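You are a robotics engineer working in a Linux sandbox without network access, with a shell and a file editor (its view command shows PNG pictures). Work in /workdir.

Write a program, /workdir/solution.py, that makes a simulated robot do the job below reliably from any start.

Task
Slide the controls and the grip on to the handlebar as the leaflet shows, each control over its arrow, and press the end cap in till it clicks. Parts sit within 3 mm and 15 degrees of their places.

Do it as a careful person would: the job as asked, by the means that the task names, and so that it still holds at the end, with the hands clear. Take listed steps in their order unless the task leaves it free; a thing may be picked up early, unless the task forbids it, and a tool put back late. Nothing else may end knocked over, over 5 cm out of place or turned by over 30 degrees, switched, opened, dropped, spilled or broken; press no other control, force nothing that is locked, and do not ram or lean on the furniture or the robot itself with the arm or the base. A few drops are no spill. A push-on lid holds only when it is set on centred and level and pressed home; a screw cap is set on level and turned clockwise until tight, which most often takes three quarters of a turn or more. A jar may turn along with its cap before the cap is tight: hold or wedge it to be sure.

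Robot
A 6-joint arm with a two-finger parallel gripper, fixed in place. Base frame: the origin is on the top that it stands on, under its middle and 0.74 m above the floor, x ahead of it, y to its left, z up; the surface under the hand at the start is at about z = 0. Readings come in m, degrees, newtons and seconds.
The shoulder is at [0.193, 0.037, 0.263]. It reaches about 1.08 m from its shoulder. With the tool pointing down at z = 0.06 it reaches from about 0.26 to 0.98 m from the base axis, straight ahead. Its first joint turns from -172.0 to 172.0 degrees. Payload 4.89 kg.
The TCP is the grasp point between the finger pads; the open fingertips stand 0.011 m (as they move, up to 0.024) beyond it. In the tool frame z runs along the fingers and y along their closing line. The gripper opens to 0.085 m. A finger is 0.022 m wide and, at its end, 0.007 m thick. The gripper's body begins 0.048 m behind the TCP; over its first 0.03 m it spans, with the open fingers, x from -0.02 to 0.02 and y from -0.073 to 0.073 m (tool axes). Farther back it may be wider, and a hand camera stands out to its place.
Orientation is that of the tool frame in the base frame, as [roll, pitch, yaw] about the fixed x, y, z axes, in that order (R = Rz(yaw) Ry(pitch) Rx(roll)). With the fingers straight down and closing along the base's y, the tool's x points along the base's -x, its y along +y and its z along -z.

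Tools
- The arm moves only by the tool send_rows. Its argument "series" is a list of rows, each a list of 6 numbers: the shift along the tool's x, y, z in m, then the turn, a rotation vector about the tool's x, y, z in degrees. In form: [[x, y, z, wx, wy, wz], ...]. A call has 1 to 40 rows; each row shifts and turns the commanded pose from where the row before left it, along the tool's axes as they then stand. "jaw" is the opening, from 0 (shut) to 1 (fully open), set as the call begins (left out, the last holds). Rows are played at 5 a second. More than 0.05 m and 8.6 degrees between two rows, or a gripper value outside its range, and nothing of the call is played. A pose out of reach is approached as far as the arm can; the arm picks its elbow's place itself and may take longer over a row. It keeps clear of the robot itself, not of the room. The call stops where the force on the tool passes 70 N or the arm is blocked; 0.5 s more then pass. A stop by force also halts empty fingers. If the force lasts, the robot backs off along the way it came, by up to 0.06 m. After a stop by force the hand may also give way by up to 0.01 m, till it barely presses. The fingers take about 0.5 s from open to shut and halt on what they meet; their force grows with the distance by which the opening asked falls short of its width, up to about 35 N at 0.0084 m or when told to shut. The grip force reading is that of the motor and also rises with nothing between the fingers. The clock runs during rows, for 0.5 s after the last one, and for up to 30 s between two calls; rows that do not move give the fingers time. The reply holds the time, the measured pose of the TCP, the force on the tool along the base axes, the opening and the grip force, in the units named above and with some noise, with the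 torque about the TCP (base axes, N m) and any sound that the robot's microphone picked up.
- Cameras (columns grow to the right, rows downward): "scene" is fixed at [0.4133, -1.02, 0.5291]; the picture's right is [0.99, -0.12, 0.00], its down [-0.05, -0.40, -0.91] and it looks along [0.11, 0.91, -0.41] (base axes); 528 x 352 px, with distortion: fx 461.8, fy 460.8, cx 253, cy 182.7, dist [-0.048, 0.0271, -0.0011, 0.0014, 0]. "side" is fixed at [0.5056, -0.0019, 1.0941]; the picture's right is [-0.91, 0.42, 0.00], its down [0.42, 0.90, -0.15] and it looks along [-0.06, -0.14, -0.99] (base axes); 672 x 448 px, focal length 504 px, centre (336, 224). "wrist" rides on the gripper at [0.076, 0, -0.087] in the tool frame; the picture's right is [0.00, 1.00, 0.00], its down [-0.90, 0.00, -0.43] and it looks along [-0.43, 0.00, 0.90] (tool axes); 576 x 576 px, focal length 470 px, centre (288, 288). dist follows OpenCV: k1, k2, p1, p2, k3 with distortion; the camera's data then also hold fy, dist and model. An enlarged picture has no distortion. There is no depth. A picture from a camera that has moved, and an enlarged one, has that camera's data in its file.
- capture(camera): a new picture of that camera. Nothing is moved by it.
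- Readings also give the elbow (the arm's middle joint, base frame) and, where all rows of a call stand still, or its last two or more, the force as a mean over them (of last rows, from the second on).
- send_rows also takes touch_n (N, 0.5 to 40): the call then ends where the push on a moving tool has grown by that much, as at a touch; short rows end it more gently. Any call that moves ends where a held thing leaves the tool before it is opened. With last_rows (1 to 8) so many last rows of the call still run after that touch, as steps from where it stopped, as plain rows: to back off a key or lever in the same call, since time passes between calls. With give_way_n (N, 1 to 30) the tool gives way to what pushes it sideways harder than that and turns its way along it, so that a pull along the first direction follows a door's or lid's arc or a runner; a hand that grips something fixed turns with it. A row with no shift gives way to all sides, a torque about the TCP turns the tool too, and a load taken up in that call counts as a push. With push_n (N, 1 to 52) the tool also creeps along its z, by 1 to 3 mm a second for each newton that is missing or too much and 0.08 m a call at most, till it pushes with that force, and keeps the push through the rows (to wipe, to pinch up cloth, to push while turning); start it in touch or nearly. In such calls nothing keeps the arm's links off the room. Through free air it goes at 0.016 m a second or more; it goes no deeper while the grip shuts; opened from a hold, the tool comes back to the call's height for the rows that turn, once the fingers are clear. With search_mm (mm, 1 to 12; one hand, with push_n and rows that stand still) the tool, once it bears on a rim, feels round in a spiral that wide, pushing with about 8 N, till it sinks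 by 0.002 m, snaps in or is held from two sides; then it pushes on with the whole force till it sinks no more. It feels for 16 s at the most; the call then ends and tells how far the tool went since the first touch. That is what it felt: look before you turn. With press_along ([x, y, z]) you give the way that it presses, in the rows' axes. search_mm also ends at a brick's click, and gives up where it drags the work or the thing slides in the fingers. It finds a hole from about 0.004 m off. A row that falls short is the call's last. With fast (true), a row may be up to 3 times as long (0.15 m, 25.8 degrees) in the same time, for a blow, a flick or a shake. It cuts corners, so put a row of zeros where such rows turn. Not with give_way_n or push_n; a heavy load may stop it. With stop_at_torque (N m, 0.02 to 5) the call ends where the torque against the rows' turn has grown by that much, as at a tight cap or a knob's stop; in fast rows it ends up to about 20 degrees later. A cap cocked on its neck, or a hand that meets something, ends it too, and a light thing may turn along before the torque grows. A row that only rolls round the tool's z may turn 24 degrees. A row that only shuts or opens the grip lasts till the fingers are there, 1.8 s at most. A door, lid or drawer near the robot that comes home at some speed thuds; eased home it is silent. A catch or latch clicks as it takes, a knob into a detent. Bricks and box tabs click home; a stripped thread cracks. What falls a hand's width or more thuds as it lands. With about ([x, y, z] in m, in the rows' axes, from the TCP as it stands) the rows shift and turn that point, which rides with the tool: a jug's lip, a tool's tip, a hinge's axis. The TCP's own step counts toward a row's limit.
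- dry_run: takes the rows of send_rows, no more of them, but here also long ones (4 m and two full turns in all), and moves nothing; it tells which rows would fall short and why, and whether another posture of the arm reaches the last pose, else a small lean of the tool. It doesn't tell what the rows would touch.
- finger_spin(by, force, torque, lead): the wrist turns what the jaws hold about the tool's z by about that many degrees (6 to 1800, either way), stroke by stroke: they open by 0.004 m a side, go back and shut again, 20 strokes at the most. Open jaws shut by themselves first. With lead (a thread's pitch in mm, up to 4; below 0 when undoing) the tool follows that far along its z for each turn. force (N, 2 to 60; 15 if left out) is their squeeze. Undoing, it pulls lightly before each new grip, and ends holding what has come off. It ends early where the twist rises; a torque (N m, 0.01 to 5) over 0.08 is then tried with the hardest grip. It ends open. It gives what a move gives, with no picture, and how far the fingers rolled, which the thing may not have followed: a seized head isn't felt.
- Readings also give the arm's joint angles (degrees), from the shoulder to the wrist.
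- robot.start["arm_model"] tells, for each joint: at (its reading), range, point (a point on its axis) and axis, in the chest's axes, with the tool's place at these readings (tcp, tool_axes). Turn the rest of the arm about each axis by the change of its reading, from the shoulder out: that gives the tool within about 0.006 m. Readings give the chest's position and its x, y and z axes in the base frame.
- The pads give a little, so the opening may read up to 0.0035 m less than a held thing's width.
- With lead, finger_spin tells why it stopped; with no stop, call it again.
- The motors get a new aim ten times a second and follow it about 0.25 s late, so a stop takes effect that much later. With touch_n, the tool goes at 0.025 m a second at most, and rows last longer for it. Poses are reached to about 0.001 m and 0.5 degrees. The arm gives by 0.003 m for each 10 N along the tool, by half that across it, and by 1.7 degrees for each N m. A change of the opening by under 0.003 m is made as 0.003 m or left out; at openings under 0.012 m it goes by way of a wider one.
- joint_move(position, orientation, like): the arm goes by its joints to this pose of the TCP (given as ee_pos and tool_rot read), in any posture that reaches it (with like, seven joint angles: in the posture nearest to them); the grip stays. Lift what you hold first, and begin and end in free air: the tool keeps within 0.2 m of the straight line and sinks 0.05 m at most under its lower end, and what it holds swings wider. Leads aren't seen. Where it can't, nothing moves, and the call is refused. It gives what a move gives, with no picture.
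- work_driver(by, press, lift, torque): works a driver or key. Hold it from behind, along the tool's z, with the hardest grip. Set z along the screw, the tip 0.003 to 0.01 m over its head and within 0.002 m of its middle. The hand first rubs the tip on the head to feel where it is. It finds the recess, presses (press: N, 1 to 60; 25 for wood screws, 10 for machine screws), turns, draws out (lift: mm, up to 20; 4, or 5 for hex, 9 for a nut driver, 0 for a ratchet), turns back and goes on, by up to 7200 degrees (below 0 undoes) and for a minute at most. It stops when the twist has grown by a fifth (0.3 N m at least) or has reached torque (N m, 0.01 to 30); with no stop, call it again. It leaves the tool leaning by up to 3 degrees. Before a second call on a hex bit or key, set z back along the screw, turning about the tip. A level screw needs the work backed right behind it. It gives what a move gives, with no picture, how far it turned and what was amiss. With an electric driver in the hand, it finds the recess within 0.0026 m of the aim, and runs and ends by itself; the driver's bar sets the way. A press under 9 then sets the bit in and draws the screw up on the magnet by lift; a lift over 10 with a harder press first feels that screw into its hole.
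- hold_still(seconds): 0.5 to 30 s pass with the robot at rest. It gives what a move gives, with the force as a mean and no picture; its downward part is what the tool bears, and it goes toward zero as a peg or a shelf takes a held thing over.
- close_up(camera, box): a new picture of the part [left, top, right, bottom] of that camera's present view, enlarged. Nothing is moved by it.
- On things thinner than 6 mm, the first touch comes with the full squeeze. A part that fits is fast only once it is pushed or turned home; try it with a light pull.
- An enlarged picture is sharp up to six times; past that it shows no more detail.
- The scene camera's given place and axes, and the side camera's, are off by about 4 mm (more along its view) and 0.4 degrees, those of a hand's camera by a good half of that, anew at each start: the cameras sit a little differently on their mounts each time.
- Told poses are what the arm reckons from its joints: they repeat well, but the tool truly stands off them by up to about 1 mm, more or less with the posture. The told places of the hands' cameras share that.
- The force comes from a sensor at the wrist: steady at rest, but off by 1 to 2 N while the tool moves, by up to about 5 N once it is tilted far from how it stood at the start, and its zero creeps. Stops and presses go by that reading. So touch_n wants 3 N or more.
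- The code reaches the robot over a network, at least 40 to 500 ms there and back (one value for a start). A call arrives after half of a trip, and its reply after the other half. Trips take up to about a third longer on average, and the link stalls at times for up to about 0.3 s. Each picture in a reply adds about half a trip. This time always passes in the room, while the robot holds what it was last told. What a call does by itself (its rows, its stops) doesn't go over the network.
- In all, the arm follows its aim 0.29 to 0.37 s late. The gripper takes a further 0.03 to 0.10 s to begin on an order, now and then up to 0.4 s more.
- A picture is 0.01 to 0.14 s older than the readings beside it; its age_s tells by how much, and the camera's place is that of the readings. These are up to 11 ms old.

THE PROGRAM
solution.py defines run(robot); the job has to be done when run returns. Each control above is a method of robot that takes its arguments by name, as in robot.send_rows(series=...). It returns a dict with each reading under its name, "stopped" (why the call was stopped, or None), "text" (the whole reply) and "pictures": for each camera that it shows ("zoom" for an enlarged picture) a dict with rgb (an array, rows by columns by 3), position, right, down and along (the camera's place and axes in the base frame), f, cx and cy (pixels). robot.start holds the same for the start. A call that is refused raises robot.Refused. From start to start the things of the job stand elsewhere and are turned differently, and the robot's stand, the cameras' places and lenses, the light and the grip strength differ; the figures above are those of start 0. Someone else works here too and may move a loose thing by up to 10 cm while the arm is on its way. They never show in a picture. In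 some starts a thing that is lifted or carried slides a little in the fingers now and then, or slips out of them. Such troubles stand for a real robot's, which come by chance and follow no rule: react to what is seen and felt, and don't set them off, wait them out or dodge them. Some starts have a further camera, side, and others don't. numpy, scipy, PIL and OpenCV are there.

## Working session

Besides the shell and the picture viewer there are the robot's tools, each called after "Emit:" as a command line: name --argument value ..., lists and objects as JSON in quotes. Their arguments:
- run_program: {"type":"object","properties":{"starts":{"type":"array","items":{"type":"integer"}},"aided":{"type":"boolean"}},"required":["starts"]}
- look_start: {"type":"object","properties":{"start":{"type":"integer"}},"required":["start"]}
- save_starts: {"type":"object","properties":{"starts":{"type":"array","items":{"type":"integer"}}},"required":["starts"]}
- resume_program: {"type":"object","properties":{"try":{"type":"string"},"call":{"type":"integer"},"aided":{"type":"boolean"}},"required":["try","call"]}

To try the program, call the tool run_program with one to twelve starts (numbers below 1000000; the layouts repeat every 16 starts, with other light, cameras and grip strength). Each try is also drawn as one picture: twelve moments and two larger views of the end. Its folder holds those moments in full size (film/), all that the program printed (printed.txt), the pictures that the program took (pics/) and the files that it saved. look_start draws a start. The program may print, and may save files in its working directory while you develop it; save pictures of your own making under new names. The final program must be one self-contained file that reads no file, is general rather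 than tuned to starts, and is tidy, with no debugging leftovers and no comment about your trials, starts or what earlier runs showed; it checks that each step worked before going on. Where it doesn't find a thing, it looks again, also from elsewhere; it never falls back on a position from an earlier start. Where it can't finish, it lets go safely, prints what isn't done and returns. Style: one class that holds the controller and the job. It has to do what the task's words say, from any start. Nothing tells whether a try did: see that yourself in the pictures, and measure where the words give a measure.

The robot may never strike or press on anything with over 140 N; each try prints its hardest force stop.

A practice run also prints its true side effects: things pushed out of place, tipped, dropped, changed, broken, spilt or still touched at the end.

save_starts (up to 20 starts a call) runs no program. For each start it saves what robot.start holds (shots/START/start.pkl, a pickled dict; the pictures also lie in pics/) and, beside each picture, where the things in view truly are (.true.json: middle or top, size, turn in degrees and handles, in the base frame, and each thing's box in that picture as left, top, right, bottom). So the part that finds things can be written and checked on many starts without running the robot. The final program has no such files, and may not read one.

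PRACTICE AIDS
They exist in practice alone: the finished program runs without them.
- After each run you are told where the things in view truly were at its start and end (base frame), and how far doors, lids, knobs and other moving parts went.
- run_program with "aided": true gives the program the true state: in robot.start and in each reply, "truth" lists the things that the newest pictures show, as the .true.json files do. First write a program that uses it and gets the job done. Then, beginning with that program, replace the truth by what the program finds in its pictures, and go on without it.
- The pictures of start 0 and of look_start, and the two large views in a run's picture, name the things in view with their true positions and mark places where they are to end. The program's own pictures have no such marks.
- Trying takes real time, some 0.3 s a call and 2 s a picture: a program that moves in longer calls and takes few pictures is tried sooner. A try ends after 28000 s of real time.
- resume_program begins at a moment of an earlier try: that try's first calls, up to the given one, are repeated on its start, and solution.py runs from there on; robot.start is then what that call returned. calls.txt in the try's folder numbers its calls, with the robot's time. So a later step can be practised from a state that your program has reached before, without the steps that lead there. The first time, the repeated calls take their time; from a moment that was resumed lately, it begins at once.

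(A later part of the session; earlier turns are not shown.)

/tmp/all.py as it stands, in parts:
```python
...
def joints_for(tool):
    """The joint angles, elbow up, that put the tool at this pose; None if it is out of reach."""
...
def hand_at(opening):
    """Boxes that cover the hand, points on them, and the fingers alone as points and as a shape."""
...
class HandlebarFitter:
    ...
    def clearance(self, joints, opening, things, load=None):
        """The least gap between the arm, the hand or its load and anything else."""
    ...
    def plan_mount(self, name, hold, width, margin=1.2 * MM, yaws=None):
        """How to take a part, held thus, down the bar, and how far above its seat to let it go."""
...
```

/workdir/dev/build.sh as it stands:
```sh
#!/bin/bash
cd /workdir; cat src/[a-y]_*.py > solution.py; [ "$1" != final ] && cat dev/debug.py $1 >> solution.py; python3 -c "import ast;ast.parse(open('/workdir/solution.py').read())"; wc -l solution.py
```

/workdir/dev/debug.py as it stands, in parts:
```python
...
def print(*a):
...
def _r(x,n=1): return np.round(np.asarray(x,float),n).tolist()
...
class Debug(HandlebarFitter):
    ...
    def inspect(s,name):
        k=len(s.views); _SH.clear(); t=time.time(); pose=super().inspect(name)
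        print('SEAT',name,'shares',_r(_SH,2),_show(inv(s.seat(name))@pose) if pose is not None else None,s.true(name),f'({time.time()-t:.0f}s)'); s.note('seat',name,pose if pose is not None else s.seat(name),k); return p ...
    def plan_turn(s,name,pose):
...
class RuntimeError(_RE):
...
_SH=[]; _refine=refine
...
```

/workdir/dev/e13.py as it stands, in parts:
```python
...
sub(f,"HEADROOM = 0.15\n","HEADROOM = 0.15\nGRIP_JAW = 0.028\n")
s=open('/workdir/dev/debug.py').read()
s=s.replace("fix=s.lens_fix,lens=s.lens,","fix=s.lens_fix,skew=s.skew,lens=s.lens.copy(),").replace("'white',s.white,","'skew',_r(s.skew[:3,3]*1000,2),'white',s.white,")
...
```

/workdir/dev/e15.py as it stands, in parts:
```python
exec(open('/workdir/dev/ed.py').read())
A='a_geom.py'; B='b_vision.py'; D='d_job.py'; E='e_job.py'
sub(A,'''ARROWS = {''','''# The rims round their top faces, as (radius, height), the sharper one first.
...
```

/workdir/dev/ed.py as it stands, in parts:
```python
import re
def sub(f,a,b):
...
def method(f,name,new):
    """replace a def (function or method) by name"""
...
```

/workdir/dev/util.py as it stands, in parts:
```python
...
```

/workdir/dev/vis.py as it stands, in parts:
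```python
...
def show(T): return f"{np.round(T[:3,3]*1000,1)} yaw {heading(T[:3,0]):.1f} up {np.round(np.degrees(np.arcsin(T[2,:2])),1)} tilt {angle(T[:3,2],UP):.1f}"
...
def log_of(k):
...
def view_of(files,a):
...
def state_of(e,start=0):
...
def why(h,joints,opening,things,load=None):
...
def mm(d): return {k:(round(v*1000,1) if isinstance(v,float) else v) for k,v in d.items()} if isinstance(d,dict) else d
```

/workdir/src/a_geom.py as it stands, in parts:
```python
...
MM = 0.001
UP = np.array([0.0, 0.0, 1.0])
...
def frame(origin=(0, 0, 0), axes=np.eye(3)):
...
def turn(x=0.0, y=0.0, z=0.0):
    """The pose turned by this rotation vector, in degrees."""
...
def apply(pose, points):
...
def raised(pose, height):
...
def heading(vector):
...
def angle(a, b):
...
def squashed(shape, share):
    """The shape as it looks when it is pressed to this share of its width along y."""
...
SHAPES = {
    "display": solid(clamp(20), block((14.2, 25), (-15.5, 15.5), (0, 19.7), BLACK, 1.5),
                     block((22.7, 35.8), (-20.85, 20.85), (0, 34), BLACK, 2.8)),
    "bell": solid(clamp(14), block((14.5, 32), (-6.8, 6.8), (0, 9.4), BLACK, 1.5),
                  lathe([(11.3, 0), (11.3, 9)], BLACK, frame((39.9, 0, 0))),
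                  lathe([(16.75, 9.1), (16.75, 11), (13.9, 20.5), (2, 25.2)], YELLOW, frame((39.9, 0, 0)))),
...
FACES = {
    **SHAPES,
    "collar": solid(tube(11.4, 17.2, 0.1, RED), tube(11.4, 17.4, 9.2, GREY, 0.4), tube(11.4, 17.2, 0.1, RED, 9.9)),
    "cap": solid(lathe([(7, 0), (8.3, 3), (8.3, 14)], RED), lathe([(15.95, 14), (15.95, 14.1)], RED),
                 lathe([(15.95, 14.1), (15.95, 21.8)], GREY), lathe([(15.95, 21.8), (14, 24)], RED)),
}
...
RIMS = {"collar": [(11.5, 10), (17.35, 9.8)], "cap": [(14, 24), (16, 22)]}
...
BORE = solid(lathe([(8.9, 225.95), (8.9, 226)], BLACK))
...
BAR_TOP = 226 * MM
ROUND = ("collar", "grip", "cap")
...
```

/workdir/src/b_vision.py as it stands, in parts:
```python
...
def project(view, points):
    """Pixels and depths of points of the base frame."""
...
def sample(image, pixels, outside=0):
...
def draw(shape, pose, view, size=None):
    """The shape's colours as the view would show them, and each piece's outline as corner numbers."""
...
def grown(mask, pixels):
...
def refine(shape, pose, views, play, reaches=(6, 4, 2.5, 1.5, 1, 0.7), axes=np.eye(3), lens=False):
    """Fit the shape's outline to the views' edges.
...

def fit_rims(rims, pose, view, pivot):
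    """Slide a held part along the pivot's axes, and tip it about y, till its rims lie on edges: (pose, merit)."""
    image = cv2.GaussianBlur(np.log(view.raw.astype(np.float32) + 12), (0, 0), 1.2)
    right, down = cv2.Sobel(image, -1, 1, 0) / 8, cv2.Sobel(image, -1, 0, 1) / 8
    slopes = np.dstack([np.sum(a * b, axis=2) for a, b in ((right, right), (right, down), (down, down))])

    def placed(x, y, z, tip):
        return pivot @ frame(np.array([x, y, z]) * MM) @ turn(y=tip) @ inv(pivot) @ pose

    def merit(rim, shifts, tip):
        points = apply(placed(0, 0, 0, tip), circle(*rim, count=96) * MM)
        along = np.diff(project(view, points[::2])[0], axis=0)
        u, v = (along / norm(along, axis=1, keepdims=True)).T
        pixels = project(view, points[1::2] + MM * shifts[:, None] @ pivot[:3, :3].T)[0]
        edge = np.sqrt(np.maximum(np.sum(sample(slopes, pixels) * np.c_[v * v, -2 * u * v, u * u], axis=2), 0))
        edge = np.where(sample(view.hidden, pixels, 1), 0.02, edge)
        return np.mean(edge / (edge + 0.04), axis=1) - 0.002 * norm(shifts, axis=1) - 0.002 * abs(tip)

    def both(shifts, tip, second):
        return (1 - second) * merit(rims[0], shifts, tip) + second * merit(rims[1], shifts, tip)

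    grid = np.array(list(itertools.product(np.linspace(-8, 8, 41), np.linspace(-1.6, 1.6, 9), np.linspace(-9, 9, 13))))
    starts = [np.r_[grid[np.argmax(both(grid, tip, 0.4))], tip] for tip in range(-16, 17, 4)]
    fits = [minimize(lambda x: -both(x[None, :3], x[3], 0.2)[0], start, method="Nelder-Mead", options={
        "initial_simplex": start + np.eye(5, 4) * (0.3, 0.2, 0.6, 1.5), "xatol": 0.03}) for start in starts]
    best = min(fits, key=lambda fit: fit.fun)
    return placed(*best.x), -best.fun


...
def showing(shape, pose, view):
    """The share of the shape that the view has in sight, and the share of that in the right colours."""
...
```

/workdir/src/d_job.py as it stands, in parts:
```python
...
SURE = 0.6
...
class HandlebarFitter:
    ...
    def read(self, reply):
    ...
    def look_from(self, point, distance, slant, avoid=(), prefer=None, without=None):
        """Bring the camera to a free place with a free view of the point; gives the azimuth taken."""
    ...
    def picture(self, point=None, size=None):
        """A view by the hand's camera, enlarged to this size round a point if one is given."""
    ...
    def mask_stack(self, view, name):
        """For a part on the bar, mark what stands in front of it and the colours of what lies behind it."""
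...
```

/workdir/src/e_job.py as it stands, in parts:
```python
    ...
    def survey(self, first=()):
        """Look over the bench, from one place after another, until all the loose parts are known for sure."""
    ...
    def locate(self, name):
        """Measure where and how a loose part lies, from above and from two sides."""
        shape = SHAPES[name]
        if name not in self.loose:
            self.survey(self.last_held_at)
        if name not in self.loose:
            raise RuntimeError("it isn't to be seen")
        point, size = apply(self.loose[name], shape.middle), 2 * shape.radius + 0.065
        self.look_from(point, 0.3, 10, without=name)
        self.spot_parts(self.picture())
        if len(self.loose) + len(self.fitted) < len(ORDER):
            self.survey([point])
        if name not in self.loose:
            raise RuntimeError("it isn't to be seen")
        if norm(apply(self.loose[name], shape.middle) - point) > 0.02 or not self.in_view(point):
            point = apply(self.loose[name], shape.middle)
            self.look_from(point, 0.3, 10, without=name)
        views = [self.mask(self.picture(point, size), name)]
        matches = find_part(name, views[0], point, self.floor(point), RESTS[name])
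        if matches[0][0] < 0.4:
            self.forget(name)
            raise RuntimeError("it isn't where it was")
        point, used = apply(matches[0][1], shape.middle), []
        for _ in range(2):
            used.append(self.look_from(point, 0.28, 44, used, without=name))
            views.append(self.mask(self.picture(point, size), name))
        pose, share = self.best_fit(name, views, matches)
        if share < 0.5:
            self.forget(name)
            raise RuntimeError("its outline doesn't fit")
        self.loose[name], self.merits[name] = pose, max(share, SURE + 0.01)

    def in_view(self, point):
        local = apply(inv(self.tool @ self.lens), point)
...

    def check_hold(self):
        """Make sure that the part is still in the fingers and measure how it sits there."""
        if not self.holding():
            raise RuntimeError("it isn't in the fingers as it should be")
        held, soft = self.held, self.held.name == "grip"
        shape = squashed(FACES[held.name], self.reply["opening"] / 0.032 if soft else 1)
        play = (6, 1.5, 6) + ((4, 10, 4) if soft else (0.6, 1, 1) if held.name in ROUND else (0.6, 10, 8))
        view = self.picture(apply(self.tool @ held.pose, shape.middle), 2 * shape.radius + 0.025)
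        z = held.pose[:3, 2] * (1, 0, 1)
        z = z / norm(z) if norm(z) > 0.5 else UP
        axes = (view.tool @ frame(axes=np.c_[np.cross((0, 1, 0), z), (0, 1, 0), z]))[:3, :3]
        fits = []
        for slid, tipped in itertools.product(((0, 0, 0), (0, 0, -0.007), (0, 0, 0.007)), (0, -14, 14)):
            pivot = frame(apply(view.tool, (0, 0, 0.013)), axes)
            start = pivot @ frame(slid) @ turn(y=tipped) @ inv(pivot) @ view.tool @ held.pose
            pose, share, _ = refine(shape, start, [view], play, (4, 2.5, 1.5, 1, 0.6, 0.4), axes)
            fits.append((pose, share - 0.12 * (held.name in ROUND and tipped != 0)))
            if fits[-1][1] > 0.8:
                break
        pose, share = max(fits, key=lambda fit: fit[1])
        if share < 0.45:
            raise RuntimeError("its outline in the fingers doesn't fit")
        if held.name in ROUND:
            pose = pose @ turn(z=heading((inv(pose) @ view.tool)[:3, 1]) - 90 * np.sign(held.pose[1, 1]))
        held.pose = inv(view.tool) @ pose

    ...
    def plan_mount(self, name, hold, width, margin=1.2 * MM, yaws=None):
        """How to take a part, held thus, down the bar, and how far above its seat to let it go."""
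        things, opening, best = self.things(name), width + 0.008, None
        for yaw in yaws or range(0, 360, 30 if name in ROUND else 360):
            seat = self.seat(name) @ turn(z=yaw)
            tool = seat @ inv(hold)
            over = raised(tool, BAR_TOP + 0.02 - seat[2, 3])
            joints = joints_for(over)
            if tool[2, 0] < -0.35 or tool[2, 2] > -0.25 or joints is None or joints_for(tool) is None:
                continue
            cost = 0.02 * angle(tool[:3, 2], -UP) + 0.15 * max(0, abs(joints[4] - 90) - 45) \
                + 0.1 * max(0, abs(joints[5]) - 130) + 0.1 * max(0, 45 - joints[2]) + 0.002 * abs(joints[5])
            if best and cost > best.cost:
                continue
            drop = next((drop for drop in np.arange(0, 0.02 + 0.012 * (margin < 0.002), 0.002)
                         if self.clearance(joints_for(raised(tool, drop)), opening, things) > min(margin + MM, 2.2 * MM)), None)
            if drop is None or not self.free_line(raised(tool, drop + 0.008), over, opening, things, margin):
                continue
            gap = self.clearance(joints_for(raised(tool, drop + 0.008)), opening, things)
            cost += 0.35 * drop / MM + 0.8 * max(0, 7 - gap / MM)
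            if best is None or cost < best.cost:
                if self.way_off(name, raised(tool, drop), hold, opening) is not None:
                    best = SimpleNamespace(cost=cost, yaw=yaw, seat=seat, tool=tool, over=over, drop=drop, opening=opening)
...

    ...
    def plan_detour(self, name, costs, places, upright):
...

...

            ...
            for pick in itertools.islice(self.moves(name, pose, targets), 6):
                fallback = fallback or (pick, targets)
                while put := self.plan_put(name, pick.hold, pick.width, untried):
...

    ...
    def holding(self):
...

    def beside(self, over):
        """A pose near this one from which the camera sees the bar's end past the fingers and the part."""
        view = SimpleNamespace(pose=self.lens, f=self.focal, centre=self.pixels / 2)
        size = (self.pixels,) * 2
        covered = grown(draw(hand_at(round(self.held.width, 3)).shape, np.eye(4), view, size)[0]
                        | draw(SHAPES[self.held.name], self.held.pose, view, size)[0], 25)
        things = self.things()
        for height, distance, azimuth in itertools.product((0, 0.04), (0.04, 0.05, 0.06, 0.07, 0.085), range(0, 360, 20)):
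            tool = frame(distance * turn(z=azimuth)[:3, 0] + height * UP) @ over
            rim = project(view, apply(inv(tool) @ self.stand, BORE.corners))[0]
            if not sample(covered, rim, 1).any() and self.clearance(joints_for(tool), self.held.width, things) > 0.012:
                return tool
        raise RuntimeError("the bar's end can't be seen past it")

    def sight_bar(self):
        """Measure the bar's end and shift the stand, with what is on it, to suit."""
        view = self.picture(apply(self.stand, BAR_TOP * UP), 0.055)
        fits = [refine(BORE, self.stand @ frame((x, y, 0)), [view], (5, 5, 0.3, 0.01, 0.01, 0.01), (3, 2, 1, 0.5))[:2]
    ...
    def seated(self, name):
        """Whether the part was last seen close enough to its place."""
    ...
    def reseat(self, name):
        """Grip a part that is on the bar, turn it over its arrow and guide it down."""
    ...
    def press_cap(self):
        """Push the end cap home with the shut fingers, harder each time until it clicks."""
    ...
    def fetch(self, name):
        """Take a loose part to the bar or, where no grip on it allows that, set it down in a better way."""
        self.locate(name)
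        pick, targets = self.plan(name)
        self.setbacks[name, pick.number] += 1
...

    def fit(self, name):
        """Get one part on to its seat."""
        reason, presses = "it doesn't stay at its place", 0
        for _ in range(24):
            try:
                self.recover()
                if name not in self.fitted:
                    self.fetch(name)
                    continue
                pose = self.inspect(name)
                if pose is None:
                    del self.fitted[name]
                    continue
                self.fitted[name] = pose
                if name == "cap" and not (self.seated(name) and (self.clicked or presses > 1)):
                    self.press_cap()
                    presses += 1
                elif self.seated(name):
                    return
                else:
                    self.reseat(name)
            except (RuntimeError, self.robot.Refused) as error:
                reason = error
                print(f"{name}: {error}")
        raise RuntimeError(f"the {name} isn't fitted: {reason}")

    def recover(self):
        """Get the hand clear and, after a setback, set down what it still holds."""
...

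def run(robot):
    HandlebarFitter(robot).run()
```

```bash
cd /workdir; cat > dev/e16.py <<'EOF'
exec(open('/workdir/dev/ed.py').read())
A='a_geom.py'; B='b_vision.py'; D='d_job.py'; E='e_job.py'
sub(B,'''def fit_rims(rims''','''def fit_held(name, pose, view, opening):
    """Fit the outline of a part that may have slid or tipped in the fingers: (pose, share)."""
    shape = squashed(FACES[name], opening / 0.032 if name == "grip" else 1)
    play = {"grip": (6, 1.5, 6, 4, 10, 4), "collar": (2, 1.5, 2, 0.6, 1, 1), "cap": (2, 1.5, 2, 0.6, 1, 1)}
    z = (inv(view.tool) @ pose)[:3, 2] * (1, 0, 1)
    z = z / norm(z) if norm(z) > 0.5 else UP
    axes = view.tool[:3, :3] @ np.c_[np.cross((0, 1, 0), z), (0, 1, 0), z]
    pivot, fits = frame(apply(view.tool, (0, 0, 0.013)), axes), []
    for slid, tipped in itertools.product((0, -0.007, 0.007), (0, -14, 14)):
        start = pivot @ frame(slid * UP) @ turn(y=tipped) @ inv(pivot) @ pose
        fit, share, _ = refine(shape, start, [view], play.get(name, (6, 1.5, 6, 0.6, 10, 8)),
                               (4, 2.5, 1.5, 1, 0.6, 0.4), axes)
        fits.append((fit, share - 0.12 * (name in ROUND and tipped != 0)))
        if fits[-1][1] > 0.8:
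            break
    return max(fits, key=lambda fit: fit[1])


def fit_on_bar(name, start, views):
    """Fit a part that is on the bar, or perched on its end, to the views that have it in sight: (pose, share)."""
    shape = FACES[name]
    views = [view for view in views if showing(shape, start, view)[0] > 0.3]
    if not views:
        return start, 0.0
    play = (6, 6, 3, 6, 6, 8) if start[2, 3] >= BAR_TOP else (0.7, 0.7, 5, 2, 2, 8)
    pose = refine(shape, start, views, play, (4, 2.5, 1.5, 1, 0.7))[0]
    return pose, np.mean([refine(shape, pose, [view], (0.3, 0.3, 0.3, 0.1, 0.1, 0.1), (1.5, 1, 0.7))[1] for view in views])


def fit_rims(rims''')
sub(B,'''def fit_rims(rims, pose, view, pivot):
    """Slide a held part along the pivot's axes, and tip it about y, till its rims lie on edges: (pose, merit)."""
''','''def fit_rims(rims, pose, view):
    """Slide and tip a part in the fingers till the rims of its top lie on edges of any kind: (pose, merit)."""
    pivot = frame(apply(pose, rims[0][1] * MM * UP), view.tool[:3, :3])
''')
method(E,'check_hold','''    def check_hold(self):
        """Make sure that the part is still in the fingers and measure how it sits there."""
        if not self.holding():
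            raise RuntimeError("it isn't in the fingers as it should be")
        held, shape = self.held, SHAPES[self.held.name]
        view = self.picture(apply(self.tool @ held.pose, shape.middle), 2 * shape.radius + 0.025)
        if held.name in RIMS and angle((inv(held.pose) @ self.lens)[:3, 3], UP) < 60:
            pose, share = fit_rims(RIMS[held.name], view.tool @ held.pose, view)
            share -= 0.15
        else:
            pose, share = fit_held(held.name, view.tool @ held.pose, view, self.reply["opening"])
        if share < 0.45:
            raise RuntimeError("its outline in the fingers doesn't fit")
        if held.name in ROUND:
            pose = pose @ turn(z=heading((inv(pose) @ view.tool)[:3, 1]) - 90 * np.sign(held.pose[1, 1]))
        held.pose = inv(view.tool) @ pose
''')
sub(E,'''        """Measure where and how a loose part lies, from above and from two sides."""''','''        """Measure where and how a loose part lies, from above and from two sides; gives whether it was found."""''')
sub(E,'''            self.survey(self.last_held_at)
        if name not in self.loose:
            raise RuntimeError("it isn't to be seen")
''','''            self.survey(self.last_held_at)
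        if name not in self.loose:
            return False
''')
sub(E,'''            self.survey([point])
        if name not in self.loose:
            raise RuntimeError("it isn't to be seen")
''','''            self.survey([point])
        if name not in self.loose:
            return False
''')
sub(E,'''        self.loose[name], self.merits[name] = pose, max(share, SURE + 0.01)
''','''        self.loose[name], self.merits[name] = pose, max(share, SURE + 0.01)
        return True
''')
method(E,'inspect','''    def side_views(self, name, height, size):
        """Two views of the bar at this height, from the side that the part is to point to."""
        point, views, used = apply(self.stand, height * UP), [], []
        for side in (-40, 40):
            prefer = None if name in ROUND else heading(self.seat(name)[:3, 0]) + side
            used.append(self.look_from(point, 0.28, 52, used, prefer, name))
            views.append(self.mask_stack(self.picture(point, size), name))
        return views

    def inspect(self, name):
        """Look for a part on the bar.  It counts as fitted there, or as loose if it is perched on the bar's end."""
        seat, shape = self.seat(name), SHAPES[name]
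        views = self.side_views(name, seat[2, 3] + shape.middle[2] + 0.01, 0.16)
        fits = [fit_on_bar(name, seat, views)]
        if fits[0][1] < 0.65:
            views += self.side_views(name, 0.2, 0.2) if name != "cap" else []
            places = [(0, 0, z) for z in np.arange(0, BAR_TOP - seat[2, 3] - 0.002, 0.006)]
            places += itertools.product(*[(-0.01, -0.005, 0, 0.005, 0.01)] * 2, [BAR_TOP + 0.0001 - seat[2, 3]])
            starts = [frame(place) @ seat @ turn(z=yaw) for place in places
                      for yaw in range(0, 360, 360 if name in ROUND else 15)]
            starts.sort(key=lambda start: -sum(sorted(showing(shape, start, view)[1] for view in views)[-2:]))
            fits += [fit_on_bar(name, start, views) for start in starts[:5]]
        pose, share = max(fits, key=lambda fit: fit[1])
        self.fitted.pop(name, None)
        if share > 0.55 and pose[2, 3] < BAR_TOP - 0.003:
            self.fitted[name] = pose
        elif share > 0.55:
            self.loose[name], self.merits[name] = pose, 1.0
''')
sub(E,'''        self.locate(name)
        pick, targets''','''        pick, targets''')
method(E,'fit','''    def fit(self, name):
        """Get one part on to its seat."""
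        reason, presses, misses = "it doesn't stay at its place", 0, 0
        for _ in range(24):
            try:
                self.recover()
                if name in self.fitted or not self.locate(name):
                    self.inspect(name)
                if name in self.loose:
                    self.fetch(name)
                elif name not in self.fitted:
                    reason, misses = "it isn't to be seen", misses + 1
                    if misses > 7:
                        break
                elif name == "cap" and (presses < 2 - self.clicked or not self.seated(name)):
                    self.press_cap()
                    presses += 1
                elif self.seated(name):
                    return
                else:
                    self.reseat(name)
            except (RuntimeError, self.robot.Refused) as error:
                reason = error
                print(f"{name}: {error}")
        raise RuntimeError(f"the {name} isn't fitted: {reason}")
''')
p='/workdir/dev/debug.py'; s=open(p).read()
s=s.replace("pose=super().inspect(name)\n","super().inspect(name); pose=s.fitted.get(name,s.loose.get(name))\n").replace("s.seat(name),k); return pose","s.seat(name),k)")
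s=s.replace("_SH.clear(); t=time.time(); super().inspect","_FB.clear(); t=time.time(); super().inspect").replace("print('SEAT',name,'shares',_r(_SH,2)","print('SEAT',name,'shares',_r(_FB,2)")
s=s.replace("def run(robot):","""_FB=[]; _fob=fit_on_bar; _fr=fit_rims
def fit_on_bar(*a):
    out=_fob(*a); _FB.append(out[1]); return out
def fit_rims(*a):
    out=_fr(*a); _SH.append(out[1]); return out
def run(robot):""")
open(p,'w').write(s)
EOF
python3 dev/e16.py; bash dev/build.sh
cat > dev/t26.py <<'EOF'
exec(open('/workdir/dev/vis.py').read())
for d in sorted(glob.glob('/workdir/runs/026_*'))+['/workdir/runs/025_start3']:
    d,L,files=log_of(d)
    for i,e in enumerate(L):
        if e['kind']=='seat':
            n=e['name']; vs=[view_of(files,a) for a in e['views'][:2]]; h=state_of(e); h.side_views=lambda *a:list(vs)
            seat=h.seat(n); first=fit_on_bar(n,seat,vs)[1]; t=time.time(); h.loose.pop(n,None); h.inspect(n); p=h.fitted.get(n,h.loose.get(n))
            wrong=[fit_on_bar(n,raised(seat,z)@turn(z=y),vs)[1] for z,y in ((.02,0),(.012,0),(0,40))]
            print(d[-10:],i,n,f'{first:.2f}',np.round(wrong,2),'LOOSE' if n in h.loose else '',show(inv(seat)@p) if p is not None else None,round(time.time()-t,1))
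EOF
python3 dev/t26.py
```

```text
1791 solution.py
26_start17 15 display 0.77 [0.25 0.21 0.22]  [-0.  -0.1 -0.3] yaw -0.4 up [-1.8 -0.6] tilt 1.9 0.1
26_start17 23 bell 0.85 [0.12 0.14 0.15]  [-0.4 -1.1 -0.4] yaw 0.4 up [-4.1  0.2] tilt 4.1 0.1
26_start17 31 lever 0.78 [0.17 0.16 0.06]  [-0.3  0.6 -0.3] yaw -0.5 up [-1.6  0.3] tilt 1.7 0.1
26_start17 39 throttle 0.83 [0.23 0.27 0.42]  [-0.3 -0.2 -0.2] yaw 0.7 up [-0.2 -1.8] tilt 1.8 0.1
26_start17 52 collar 0.96 [0.   0.   0.91]  [-0.1  0.1 -0.3] yaw 1.6 up [-0.5 -1.9] tilt 2.0 0.1
26_start17 60 grip 0.97 [0.41 0.45 0.97]  [-0.6  1.  -0.6] yaw 6.3 up [-0.4 -0.3] tilt 0.5 0.1
26_start17 72 cap 0.99 [0.   0.   0.99]  [-0.2  0.3  0.4] yaw 1.1 up [ 0.4 -1.1] tilt 1.2 0.1
26_start18 14 display 0.79 [0.21 0.43 0.22]  [-0.9  0.2  0.5] yaw -0.1 up [-2.2 -0.2] tilt 2.2 0.1
26_start18 22 bell 0.84 [0.1  0.09 0.12]  [ 0.8 -0.1  0.6] yaw -2.0 up [-3.7 -0. ] tilt 3.7 0.2
26_start18 30 lever 0.72 [0.17 0.21 0.09]  [-0.6  0.7 -0.2] yaw -0.9 up [-0.8 -0.3] tilt 0.9 0.1
26_start18 38 throttle 0.84 [0.28 0.27 0.41]  [-1.1  0.1 -0. ] yaw 2.6 up [-0.6 -1.2] tilt 1.4 0.2
26_start18 46 collar 0.99 [0.   0.   0.96]  [ 0.3 -0.9  0.1] yaw 0.0 up [-0.4 -2.5] tilt 2.5 0.1
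26_start18 54 grip 0.98 [0.43 0.44 0.98]  [-0.3  0.1  0.1] yaw -2.3 up [-0.1 -0.6] tilt 0.6 0.1
26_start18 62 cap 0.00 [0.95 0.46 0.35] LOOSE [ 4.2 -6.  13.9] yaw -0.5 up [0.5 0.5] tilt 0.7 0.2
26_start20 12 display 0.70 [0.2  0.4  0.17]  [-2.2 -1.6  0.1] yaw -0.9 up [-1.6 -1.6] tilt 2.2 0.2
26_start20 20 bell 0.80 [0.02 0.09 0.14]  [-1.9 -0.7 -0.5] yaw -1.6 up [-3.6 -0.6] tilt 3.6 0.2
26_start20 28 lever 0.69 [0.17 0.15 0.06]  [-1.6  0.1 -0.5] yaw -1.0 up [-0.9 -1.1] tilt 1.4 0.2
26_start20 51 throttle 0.83 [0.23 0.26 0.44]  [ 0.5 -0.9  0.9] yaw 1.3 up [-0.8 -2.3] tilt 2.4 0.2
26_start20 61 collar 0.81 [0.   0.   0.75]  [ 0.7  0.1 -0.2] yaw 1.3 up [ 0.9 -2. ] tilt 2.1 0.1
26_start20 69 grip 0.95 [0.38 0.42 0.95]  [ 0.1 -0.2  0.1] yaw -1.5 up [-1.  -0.7] tilt 1.2 0.1
26_start20 77 cap 0.00 [0.16 0.   0.  ] LOOSE [-8.7 -5.8 12.6] yaw 1.4 up [ 8.8 -1.3] tilt 8.9 0.2
025_start3 14 display 0.80 [0.25 0.47 0.2 ]  [-0.6 -0.4  0.9] yaw -0.8 up [-2.2 -0.2] tilt 2.2 0.1
025_start3 22 bell 0.88 [0.09 0.08 0.13]  [-1.3  0.1  1.1] yaw 2.0 up [-4.2  0. ] tilt 4.2 0.1
025_start3 30 lever 0.81 [0.18 0.04 0.29]  [-0.1 -0.6  0.7] yaw -0.1 up [-1.6 -0.7] tilt 1.8 0.1
025_start3 38 throttle 0.85 [0.27 0.28 0.48]  [-0.4 -0.8  0.9] yaw 2.3 up [-0.9 -1.7] tilt 1.9 0.1
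025_start3 46 collar 0.98 [0.   0.   0.98]  [ 0.8 -0.5  0.6] yaw 1.2 up [-0.1 -2.6] tilt 2.6 0.1
025_start3 54 grip 0.73 [0.36 0.4  0.74]  [0.4 1.  0.1] yaw -4.0 up [ 0.3 -0.2] tilt 0.4 0.1
025_start3 67 cap 0.77 [0.   0.78 0.81]  [-0.8  0.1  6.4] yaw 0.6 up [2.2 3.3] tilt 4.0 0.1
025_start3 69 cap 0.97 [0.   0.   0.97]  [-0.5  0.1  0.6] yaw -0.3 up [-0.2 -0.3] tilt 0.4 0.1
025_start3 71 cap 0.99 [0.   0.   0.97]  [0.4 0.7 0.4] yaw 2.2 up [-0.2 -0.3] tilt 0.4 0.1
025_start3 73 cap 0.97 [0.   0.98 0.99]  [0.7 0.8 0.7] yaw -1.5 up [-0.9 -1.4] tilt 1.6 0.1
```

```bash
cd /workdir; awk '/FIT collar/{f=1} f' runs/026_start17/full.txt | grep -v '^    #' | head -12 | cut -c1-200; cat > dev/t27.py <<'EOF'
exec(open('/workdir/dev/vis.py').read())
d,L,files=log_of('/workdir/runs/026_start17'); h=state_of(L[45]); self=h
m=h.plan_mount('collar',h.held.pose,h.held.width); over=m.over; print(joints_for(over), show(over))
view = SimpleNamespace(pose=self.lens, f=self.focal, centre=self.pixels / 2)
size = (self.pixels,) * 2
covered = grown(draw(hand_at(round(self.held.width, 3)).shape, np.eye(4), view, size)[0]| draw(SHAPES[self.held.name], self.held.pose, view, size)[0], 25)
things = self.things()
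for height, distance, azimuth in itertools.product((0, 0.04), (0.04, 0.06, 0.085), range(0, 360, 20)):
    tool = frame(distance * turn(z=azimuth)[:3, 0] + height * UP) @ over
    rim = project(view, apply(inv(tool) @ self.stand, BORE.corners))[0]
    if not sample(covered, rim, 1).any(): print(height,distance,azimuth,mm(why(h,joints_for(tool),h.held.width,things)))
EOF
python3 dev/t27.py
```

```text
  FIT collar call 213 t 539.1
  spot time 0.0 pic 215
LOCATE collar merit 0.81 share 0.81 [548.1, -329.8, 8.4] yaw -0.5 up [0.0, 0.0] tilt 0.0  (0.2s)
PLAN collar cost -4.4 lean 52 az 0 w 34.8 open 51 q [-30.0, 53.0, 84.0, 103.0, 133.0, -46.0] direct (6.0s)
  TAKE share [0.97] shift [-0.4, -0.2, 0.0] w 0.0348
  HOLD collar change [-0.1, 1.3, 2.5, 0.2, -0.1, 0.2] shares [1.0] in tool [-10.7, 0.7, 22.5] axis -0.2 [546.8, -329.2, 60.9] yaw 29.7 up [0.1, 0.2] tilt 0.2 
collar: the bar's end can't be seen past it
  spot time 0.0 pic 237
LOCATE collar merit 0.81 share 0.83 [562.9, -145.2, -0.7] yaw -1.1 up [0.0, -0.0] tilt 0.0  (0.2s)
PLAN collar cost -4.1 lean 45 az -0 w 34.8 open 51 q [-39.0, 47.0, 90.0, 95.0, 74.0, 16.0] direct (5.8s)
  TAKE share [1.0] shift [0.1, 0.5, 0.1] w 0.0348
  HOLD collar change [-0.3, 0.7, 2.2, -0.1, 0.4, -0.0] shares [1.0] in tool [-9.7, 0.6, 24.0] axis -0.0 [562.8, -144.0, 51.8] yaw -61.1 up [-0.5, -0.1] tilt 0.5 
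[-35.65054744  22.17729503  97.3865464   91.07515779 136.17877392
 -52.78726032] [ 450.2 -329.9  268.2] yaw -150.7 up [52.5 -0.2] tilt 127.5
0 0.06 0 {'hand_room': np.float64(223.5), 'arm_room': np.float64(72.0), 'arm_things': np.float64(153.4), 'hand_things': np.float64(44.8), 'at': [-1.0, 29.0, 67.0], 'self': np.float64(4.8)}
0 0.06 20 {'hand_room': np.float64(223.5), 'arm_room': np.float64(71.2), 'arm_things': np.float64(157.1), 'hand_things': np.float64(50.5), 'at': [3.0, 12.0, 73.0], 'self': np.float64(5.4)}
0 0.06 40 {'hand_room': np.float64(223.5), 'arm_room': np.float64(70.8), 'arm_things': np.float64(157.0), 'hand_things': np.float64(50.4), 'at': [3.0, -12.0, 73.0], 'self': np.float64(6.3)}
0 0.06 60 {'hand_room': np.float64(223.5), 'arm_room': np.float64(70.9), 'arm_things': np.float64(153.1), 'hand_things': np.float64(44.5), 'at': [-2.0, -29.0, 67.0], 'self': np.float64(6.9)}
0 0.085 0 {'hand_room': np.float64(223.5), 'arm_room': np.float64(71.4), 'arm_things': np.float64(172.7), 'hand_things': np.float64(64.0), 'at': [12.0, 38.0, 85.0], 'self': np.float64(4.5)}
0 0.085 20 {'hand_room': np.float64(223.5), 'arm_room': np.float64(70.1), 'arm_things': np.float64(177.5), 'hand_things': np.float64(70.0), 'at': [18.0, 16.0, 92.0], 'self': np.float64(5.8)}
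0 0.085 40 {'hand_room': np.float64(223.5), 'arm_room': np.float64(69.3), 'arm_things': np.float64(177.4), 'hand_things': np.float64(69.9), 'at': [18.0, -16.0, 92.0], 'self': np.float64(7.5)}
0 0.085 60 {'hand_room': np.float64(223.7), 'arm_room': np.float64(69.5), 'arm_things': np.float64(172.4), 'hand_things': np.float64(63.6), 'at': [12.0, -37.0, 85.0], 'self': np.float64(8.7)}
0 0.085 80 {'hand_room': np.float64(223.7), 'arm_room': np.float64(70.5), 'arm_things': np.float64(162.6), 'hand_things': np.float64(58.6), 'at': [1.0, -58.0, 71.0], 'self': np.float64(9.0)}
0 0.085 100 {'hand_room': np.float64(223.7), 'arm_room': np.float64(72.1), 'arm_things': np.float64(148.9), 'hand_things': np.float64(53.5), 'at': [-13.0, -70.0, 53.0], 'self': np.float64(8.3)}
0 0.085 320 {'hand_room': np.float64(180.2), 'arm_room': np.float64(74.1), 'arm_things': np.float64(149.7), 'hand_things': np.float64(54.6), 'at': [-12.0, 72.0, 53.0], 'self': np.float64(4.9)}
0 0.085 340 {'hand_room': np.float64(201.5), 'arm_room': np.float64(72.8), 'arm_things': np.float64(163.3), 'hand_things': np.float64(59.5), 'at': [2.0, 59.0, 71.0], 'self': np.float64(4.0)}
0.04 0.085 0 {'hand_room': np.float64(248.0), 'arm_room': np.float64(71.3), 'arm_things': np.float64(197.2), 'hand_things': np.float64(88.2), 'at': [-20.0, 41.0, 109.0], 'self': np.float64(2.6)}
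0.04 0.085 20 {'hand_room': np.float64(263.5), 'arm_room': np.float64(70.1), 'arm_things': np.float64(201.5), 'hand_things': np.float64(94.1), 'at': [-14.0, 16.0, 117.0], 'self': np.float64(3.9)}
0.04 0.085 40 {'hand_room': np.float64(263.5), 'arm_room': np.float64(69.6), 'arm_things': np.float64(201.4), 'hand_things': np.float64(94.0), 'at': [-14.0, -16.0, 117.0], 'self': np.float64(5.4)}
0.04 0.085 60 {'hand_room': np.float64(263.7), 'arm_room': np.float64(69.9), 'arm_things': np.float64(196.9), 'hand_things': np.float64(87.9), 'at': [-20.0, -41.0, 109.0], 'self': np.float64(6.6)}
0.04 0.085 320 {'hand_room': np.float64(202.5), 'arm_room': np.float64(74.0), 'arm_things': np.float64(176.7), 'hand_things': np.float64(79.2), 'at': [-43.0, 70.0, 79.0], 'self': np.float64(3.5)}
```

```bash
cd /workdir; cat > dev/e17.py <<'EOF'
exec(open('/workdir/dev/ed.py').read())
E='e_job.py'
sub(E,'''            if best and cost > best.cost:
                continue
''','''            if (best and cost > best.cost) or self.clearance(joints_for(raised(over, 0.02)), opening, things) < 0.015:
                continue
''')
EOF
python3 dev/e17.py; bash dev/build.sh; cat dev/pall.sh; timeout 500 bash dev/pall.sh 2>&1 | tail -30 | cut -c1-220
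```

```text
1791 solution.py
cd /workdir; (timeout 570 python3 dev/t12.py 0 1 2 3 4 5 6 7 > /tmp/p1.txt 2>&1 & timeout 570 python3 dev/t12.py 8 9 10 11 12 13 14 15 > /tmp/p2.txt 2>&1; wait); cat /tmp/p1.txt /tmp/p2.txt | grep -v "to \[" | sed -e 's/ q \[.*\]//' -e 's/cost //' -e 's/open 16//' -e 's/lean /L/g' -e 's/mount /m/' -e 's/ drop /d/' -e 's/az -\?0 //' | awk '/^layout/{printf "\n%s ",$0;next}{printf "|%s",$0}' | tr -s ' '

layout 0 | display -6.7 L45 open 5 m1.0d0 L45 2.4| bell -4.7 L52 az 142 m5.3d12 L52 7.1| lever -15.9 L-7 az 180 RESTAGE 9.5| lever -12.9 L52 az -160 m2.5d4 L53 2.9| throttle -17.1 L52 m1.1d0 L53 7.1| collar -4.9 L52 m1.1
layout 1 | display -17.0 L0 RESTAGE 4.7| display -14.4 L52 az -180 m1.1d0 L52 1.9| bell -4.0 L52 m6.0d14 L52 5.6| lever -10.9 L45 az 160 m4.6d10 L45 2.6| throttle -16.1 L45 az -142 m1.0d0 L45 5.4| collar -4.9 L52 m1.1d0 
layout 2 | display -17.0 L0 RESTAGE 3.9| display -14.4 L52 az -180 m1.1d0 L52 1.7| bell -4.0 L52 m6.0d14 L52 5.1| lever -10.9 L45 az 160 m4.6d10 L45 2.3| throttle -17.1 L52 az -180 m1.1d0 L52 4.8| collar -4.5 L45 m1.0d0 
layout 3 | display -17.0 L0 RESTAGE 3.4| display -9.7 L45 m1.1d0 L45 1.3| bell 0.7 L52 az 160 open 9 m4.6d10 L52 5.0| lever -11.0 L45 az -160 m4.5d10 L45 2.7| throttle -14.1 L52 az -142 m4.1d0 L53 4.9| collar -4.9 L52 m1
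layout 4 | display -17.0 L0 RESTAGE 3.7| display -9.7 L45 m1.1d0 L45 1.4| bell -4.0 L52 az -160 m6.0d14 L52 4.6| lever -11.0 L45 az -160 m4.5d10 L45 2.4| throttle -13.9 L-38 az 142 RESTAGE 7.4| throttle -17.1 L52 m1.1d0 
layout 5 | display -9.7 L45 m1.1d0 L45 1.5| bell -4.0 L52 az -160 m6.0d14 L53 5.2| lever -3.6 L45 az -92 RESTAGE 5.7| lever -12.7 L52 az -160 m2.8d4 L52 2.4| throttle -17.1 L52 m1.1d0 L52 4.7| collar -4.9 L53 m1.1d0 L52 
layout 6 | display -17.0 L0 RESTAGE 4.3| display -9.7 L45 m1.1d0 L45 1.5| bell -4.7 L52 az 142 m5.3d12 L52 5.3| lever -12.1 L52 az 160 m3.4d4 L52 2.7| throttle -17.1 L52 az -20 m1.1d0 L52 5.2| collar -4.4 L52 open 9 m1.1
layout 7 | display -14.4 L52 az -180 m1.1d0 L53 1.8| bell -4.0 L52 m6.0d14 L52 5.5| lever -12.0 L52 az 160 m3.5d4 L52 2.5| throttle -16.2 L45 az -160 m1.0d0 L45 4.9| collar -4.5 L45 m1.0d0 L45 6.7| grip -20.0 L0 m0.0d0 L
layout 8 | display -9.8 L45 m1.0d0 L45 2.3| bell -4.7 L52 az 142 m5.3d12 L52 6.4| lever -11.0 L45 az 160 m4.6d10 L45 4.8| throttle -15.5 L52 az -142 m2.7d0 L52 6.7| collar -4.9 L53 m1.1d0 L52 5.0| grip -17.8 L-23 RESTAGE
layout 9 | display -8.8 L45 m1.9d0 L45 1.9| bell -4.0 L52 m6.0d14 L52 5.8| lever -12.0 L52 az 160 m3.5d4 L52 2.6| throttle -16.3 L23 az 38 RESTAGE 9.5| throttle -17.1 L52 az -180 m1.1d0 L52 5.5| collar -4.9 L52 m1.1d0 L5
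layout 10 | display -9.7 L45 m1.1d0 L45 1.2| bell -11.2 L0 RESTAGE 8.8| bell -4.7 L52 az 142 m5.3d12 L52 4.9| lever -11.0 L45 az -160 m4.5d10 L45 2.6| throttle -19.8 L0 RESTAGE 8.3| throttle -17.1 L52 m1.1d0 L52 4.7| col
layout 11 | display -17.0 L0 RESTAGE 4.2| display -9.7 L45 m1.0d0 L45 1.3| bell -4.8 L30 az -38 open 9 RESTAGE 8.2| bell -4.7 L52 az 142 m5.3d12 L52 5.1| lever -3.6 L-45 az 92 RESTAGE 6.0| lever -12.9 L52 az -160 m2.5d4 
layout 12 | display FAIL the hand can't take it down the bar 1.1| bell -4.7 L52 az 142 m5.3d12 L52 5.6| lever -15.9 L-7 az -180 RESTAGE 7.0| lever -12.9 L52 az -160 m2.5d4 L52 1.8| throttle -14.8 L52 az -142 m3.3d0 L52 5
layout 13 | display -14.4 L52 az -180 m1.1d0 L52 1.8| bell -3.3 L53 az 160 m6.7d14 L53 5.5| lever -15.9 L-7 az -180 RESTAGE 5.9| lever -12.0 L52 az 160 m3.5d4 L52 2.4| throttle -16.2 L45 az -160 m1.0d0 L45 5.2| collar -4
layout 14 | display -17.0 L0 RESTAGE 3.9| display -9.7 L45 m1.1d0 L45 1.5| bell -2.4 L60 az 160 m6.8d16 L60 5.6| lever -10.9 L45 az 160 m4.6d10 L45 2.8| throttle -13.9 L52 az -142 m4.3d0 L52 5.4| collar -4.9 L52 m1.1d0 L
layout 15 | display -9.8 L45 m1.0d0 L45 1.4| bell -4.7 L52 az 142 m5.3d12 L53 5.3| lever -12.9 L52 az -160 m2.5d4 L52 2.5| throttle -18.7 L0 RESTAGE 8.3| throttle -17.1 L52 m1.1d0 L52 4.9| collar -1.6 L45 open 5 m0.9d0 L
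```

```bash
cd /workdir; cat > dev/e18.py <<'EOF'
exec(open('/workdir/dev/ed.py').read())
E='e_job.py'
sub(E,'''            if (best and cost > best.cost) or self.clearance(joints_for(raised(over, 0.02)), opening, things) < 0.015:
                continue
''','''            if best and cost > best.cost:
                continue
            cost += 0.3 * max(0, 18 - self.clearance(joints, opening, things) / MM)
''')
method(E,'beside','''    def beside(self, over):
        """A pose near this one from which the camera sees the bar's end past the fingers and the part."""
        view = SimpleNamespace(pose=self.lens, f=self.focal, centre=self.pixels / 2)
        size = (self.pixels,) * 2
        covered = grown(draw(hand_at(round(self.held.width, 3)).shape, np.eye(4), view, size)[0]
                        | draw(SHAPES[self.held.name], self.held.pose, view, size)[0], 25)
        things, load = self.things(), self.load()
        shifts = [distance * turn(z=azimuth)[:3, 0] + height * UP for height in (0, 0.04)
                  for distance in (0.04, 0.05, 0.06, 0.07, 0.085) for azimuth in range(0, 360, 20)]
        for margin, shift in itertools.product((0.012, 0.004), shifts):
            tool = frame(shift) @ over
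            rim = project(view, apply(inv(tool) @ self.stand, BORE.corners))[0]
            if not sample(covered, rim, 1).any() \\
                    and self.clearance(joints_for(tool), self.held.width, things, load) > margin:
                return tool
        raise RuntimeError("the bar's end can't be seen past it")
''')
EOF
python3 dev/e18.py; bash dev/build.sh; python3 dev/t12.py 12 | cut -c1-200; grep -h MOUNT runs/*start12/full.txt | head -3
```

```text
1795 solution.py
layout 12
   display cost -7.6 lean 45 az 0 open 16 mount 3.2 drop 0 lean 45 q [-103.   32.  122.  141.   47.   71.] 2.2
   bell cost -4.7 lean 52 az 142 open 16 mount 5.3 drop 12 lean 52 q [-93.  44.  86.  83.  63.  23.] 6.7
   lever cost -15.9 lean -7 az -180 open 16 RESTAGE 9.9
      to [ -14.2 -196.7    0. ] yaw 150.0 up [0. 0.] tilt 0.0
   lever cost -12.9 lean 52 az -160 open 16 mount 2.5 drop 4 lean 52 q [-100.   34.  108.  108.   47.   47.] 2.4
   throttle cost -14.8 lean 52 az -142 open 16 mount 3.3 drop 0 lean 52 q [-96.  38. 141. 223.  57. 150.] 6.7
   collar cost -4.9 lean 52 az -0 open 16 mount 1.1 drop 0 lean 53 q [-83.  49.  67.  63.  84.   4.] 4.8
   grip cost -20.0 lean 0 az -0 open 16 mount 0.0 drop 0 lean 0 q [-80.  15. 107. 122.  90.  10.] 0.5
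   cap cost -6.4 lean 0 az -0 open 16 mount 0.0 drop 0 lean 0 q [-80.  13. 105. 118.  90.  10.] 0.6grep: runs/*start12/full.txt: No such file or directory
```

Emit:
run_program --starts '[21,24,25,28]'

```text
start 21: the program ran to its end; ended at 850 s after 333 calls; force stops 0; side effects: none; picture: runs/027_start21/film.png
truly, at the start (base frame, m): clip-on display middle [0.379, 0.007, 0.026], turned -20.0 degrees; bike bell middle [0.57, -0.301, 0.017], turned 40.0 degrees; cut-out brake lever middle [0.33, 0.103, 0.073], turned 153.0 degrees; blue paddle throttle middle [0.657, -0.268, 0.02], turned -30.0 degrees; grip collar middle [0.419, 0.066, 0.014], turned -118.0 degrees; rubber grip middle [0.799, -0.303, 0.016], turned 44.0 degrees; bar end cap middle [0.677, -0.173, 0.021], turned 36.0 degrees; handlebar stand middle [0.527, -0.053, 0.118], turned -45.0 degrees; handlebar kit board middle [0.52, -0.06, 0.005], turned -45.0 degrees; handlebar leaflet middle [0.524, 0.289, 0.133], turned -44.0 degrees
truly, at the end (base frame, m): clip-on display middle [0.522, -0.059, 0.066], turned -45.0 degrees; bike bell middle [0.515, -0.04, 0.082], turned -139.0 degrees; cut-out brake lever middle [0.543, -0.035, 0.147], turned 134.0 degrees; blue paddle throttle middle [0.537, -0.064, 0.114], turned 45.0 degrees; grip collar middle [0.527, -0.053, 0.13], turned 80.0 degrees; rubber grip middle [0.527, -0.053, 0.18], turned 111.0 degrees; bar end cap middle [0.527, -0.053, 0.224], turned 22.0 degrees; handlebar stand middle [0.527, -0.053, 0.118], turned -45.0 degrees; handlebar kit board middle [0.52, -0.06, 0.005], turned -45.0 degrees
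bell: it isn't where it was
END real 967 cpu 79 calls 333 pictures 97 sim 848.8

start 24: the program ran to its end; ended at 639 s after 322 calls; force stops 0; side effects: none; picture: runs/027_start24/film.png
truly, at the start (base frame, m): clip-on display middle [0.326, -0.103, 0.026], turned 132.0 degrees; bike bell middle [0.516, -0.417, 0.013], turned 121.0 degrees; cut-out brake lever middle [0.37, 0.04, 0.073], turned -88.0 degrees; blue paddle throttle middle [0.728, -0.442, 0.019], turned 61.0 degrees; grip collar middle [0.427, -0.089, 0.014], turned -111.0 degrees; rubber grip middle [0.829, -0.25, 0.016], turned -44.0 degrees; bar end cap middle [0.672, -0.202, 0.021], turned 70.0 degrees; handlebar stand middle [0.527, -0.194, 0.118], turned -45.0 degrees; handlebar kit board middle [0.52, -0.202, 0.005], turned -45.0 degrees
truly, at the end (base frame, m): clip-on display middle [0.522, -0.2, 0.066], turned -45.0 degrees; bike bell middle [0.514, -0.183, 0.082], turned -134.0 degrees; cut-out brake lever middle [0.543, -0.176, 0.147], turned 134.0 degrees; blue paddle throttle middle [0.537, -0.206, 0.114], turned 45.0 degrees; grip collar middle [0.527, -0.195, 0.13], turned -37.0 degrees; rubber grip middle [0.527, -0.195, 0.18], turned 114.0 degrees; bar end cap middle [0.527, -0.195, 0.225], turned 20.0 degrees; handlebar stand middle [0.527, -0.195, 0.118], turned -45.0 degrees; handlebar kit board middle [0.52, -0.202, 0.005], turned -45.0 degrees; handlebar leaflet middle [0.513, 0.153, 0.133], turned -42.0 degrees
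END real 808 cpu 64 calls 322 pictures 93 sim 638.8

start 25: the program ran to its end; ended at 623 s after 297 calls; force stops 0; side effects: none; picture: runs/027_start25/film.png
truly, at the start (base frame, m): clip-on display middle [0.614, -0.255, 0.026], turned 60.0 degrees; bike bell middle [0.318, -0.18, 0.018], turned 154.0 degrees; cut-out brake lever middle [0.722, -0.383, 0.073], turned -19.0 degrees; blue paddle throttle middle [0.174, -0.213, 0.02], turned 32.0 degrees; grip collar middle [0.358, -0.451, 0.012], turned 56.0 degrees; rubber grip middle [0.187, -0.331, 0.054], turned -108.0 degrees; bar end cap middle [0.435, -0.478, 0.012], turned -180.0 degrees; handlebar stand middle [0.44, -0.335, 0.118], turned -180.0 degrees; handlebar kit board middle [0.44, -0.325, 0.005], turned -180.0 degrees; handlebar leaflet middle [0.705, -0.568, 0.133], turned 179.0 degrees
truly, at the end (base frame, m): clip-on display middle [0.44, -0.327, 0.066], turned 180.0 degrees; bike bell middle [0.458, -0.335, 0.082], turned 89.0 degrees; cut-out brake lever middle [0.442, -0.359, 0.147], turned -1.0 degrees; blue paddle throttle middle [0.425, -0.336, 0.114], turned -86.0 degrees; grip collar middle [0.44, -0.335, 0.13], turned -27.0 degrees; rubber grip middle [0.44, -0.335, 0.18], turned -158.0 degrees; bar end cap middle [0.44, -0.335, 0.224], turned 167.0 degrees; handlebar stand middle [0.44, -0.335, 0.118], turned -180.0 degrees; handlebar kit board middle [0.44, -0.325, 0.005], turned -180.0 degrees
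END real 800 cpu 83 calls 297 pictures 86 sim 622.4

start 28: the program ran to its end; ended at 927 s after 408 calls; force stops 0; side effects: none; picture: runs/027_start28/film.png
truly, at the start (base frame, m): clip-on display middle [0.257, -0.188, 0.024], turned 119.0 degrees; bike bell middle [0.196, -0.657, 0.022], turned 171.0 degrees; cut-out brake lever middle [0.289, -0.268, 0.073], turned 76.0 degrees; blue paddle throttle middle [0.139, -0.819, 0.011], turned 48.0 degrees; grip collar middle [0.41, -0.509, 0.01], turned -52.0 degrees; rubber grip middle [0.359, -0.777, 0.054], turned -147.0 degrees; bar end cap middle [0.428, -0.725, 0.012], turned -171.0 degrees; handlebar stand middle [0.285, -0.51, 0.118], turned -90.0 degrees; handlebar kit board middle [0.275, -0.51, 0.005], turned -90.0 degrees
truly, at the end (base frame, m): clip-on display middle [0.278, -0.511, 0.066], turned -90.0 degrees; bike bell middle [0.285, -0.493, 0.082], turned 180.0 degrees; cut-out brake lever middle [0.31, -0.509, 0.147], turned 89.0 degrees; blue paddle throttle middle [0.285, -0.526, 0.114], turned 2.0 degrees; grip collar middle [0.285, -0.51, 0.13], turned -23.0 degrees; rubber grip middle [0.285, -0.51, 0.18], turned 121.0 degrees; bar end cap middle [0.286, -0.511, 0.225], turned 140.0 degrees; handlebar stand middle [0.285, -0.51, 0.118], turned -90.0 degrees; handlebar kit board middle [0.275, -0.51, 0.005], turned -90.0 degrees; handlebar leaflet middle [0.521, -0.252, 0.133], turned -88.0 degrees
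display: the arm didn't arrive (stopped in row 35: the held thing left the tool; the commanded pose is now the measured one)
display: it isn't in the fingers as it should be
throttle: the arm didn't arrive (stopped in row 10: the held thing left the tool; the commanded pose is now the measured one)
cap: the arm didn't arrive (stopped in row 13: the held thing left the tool; the commanded pose is now the measured one)
END real 1105 cpu 120 calls 408 pictures 123 sim 926.2
```

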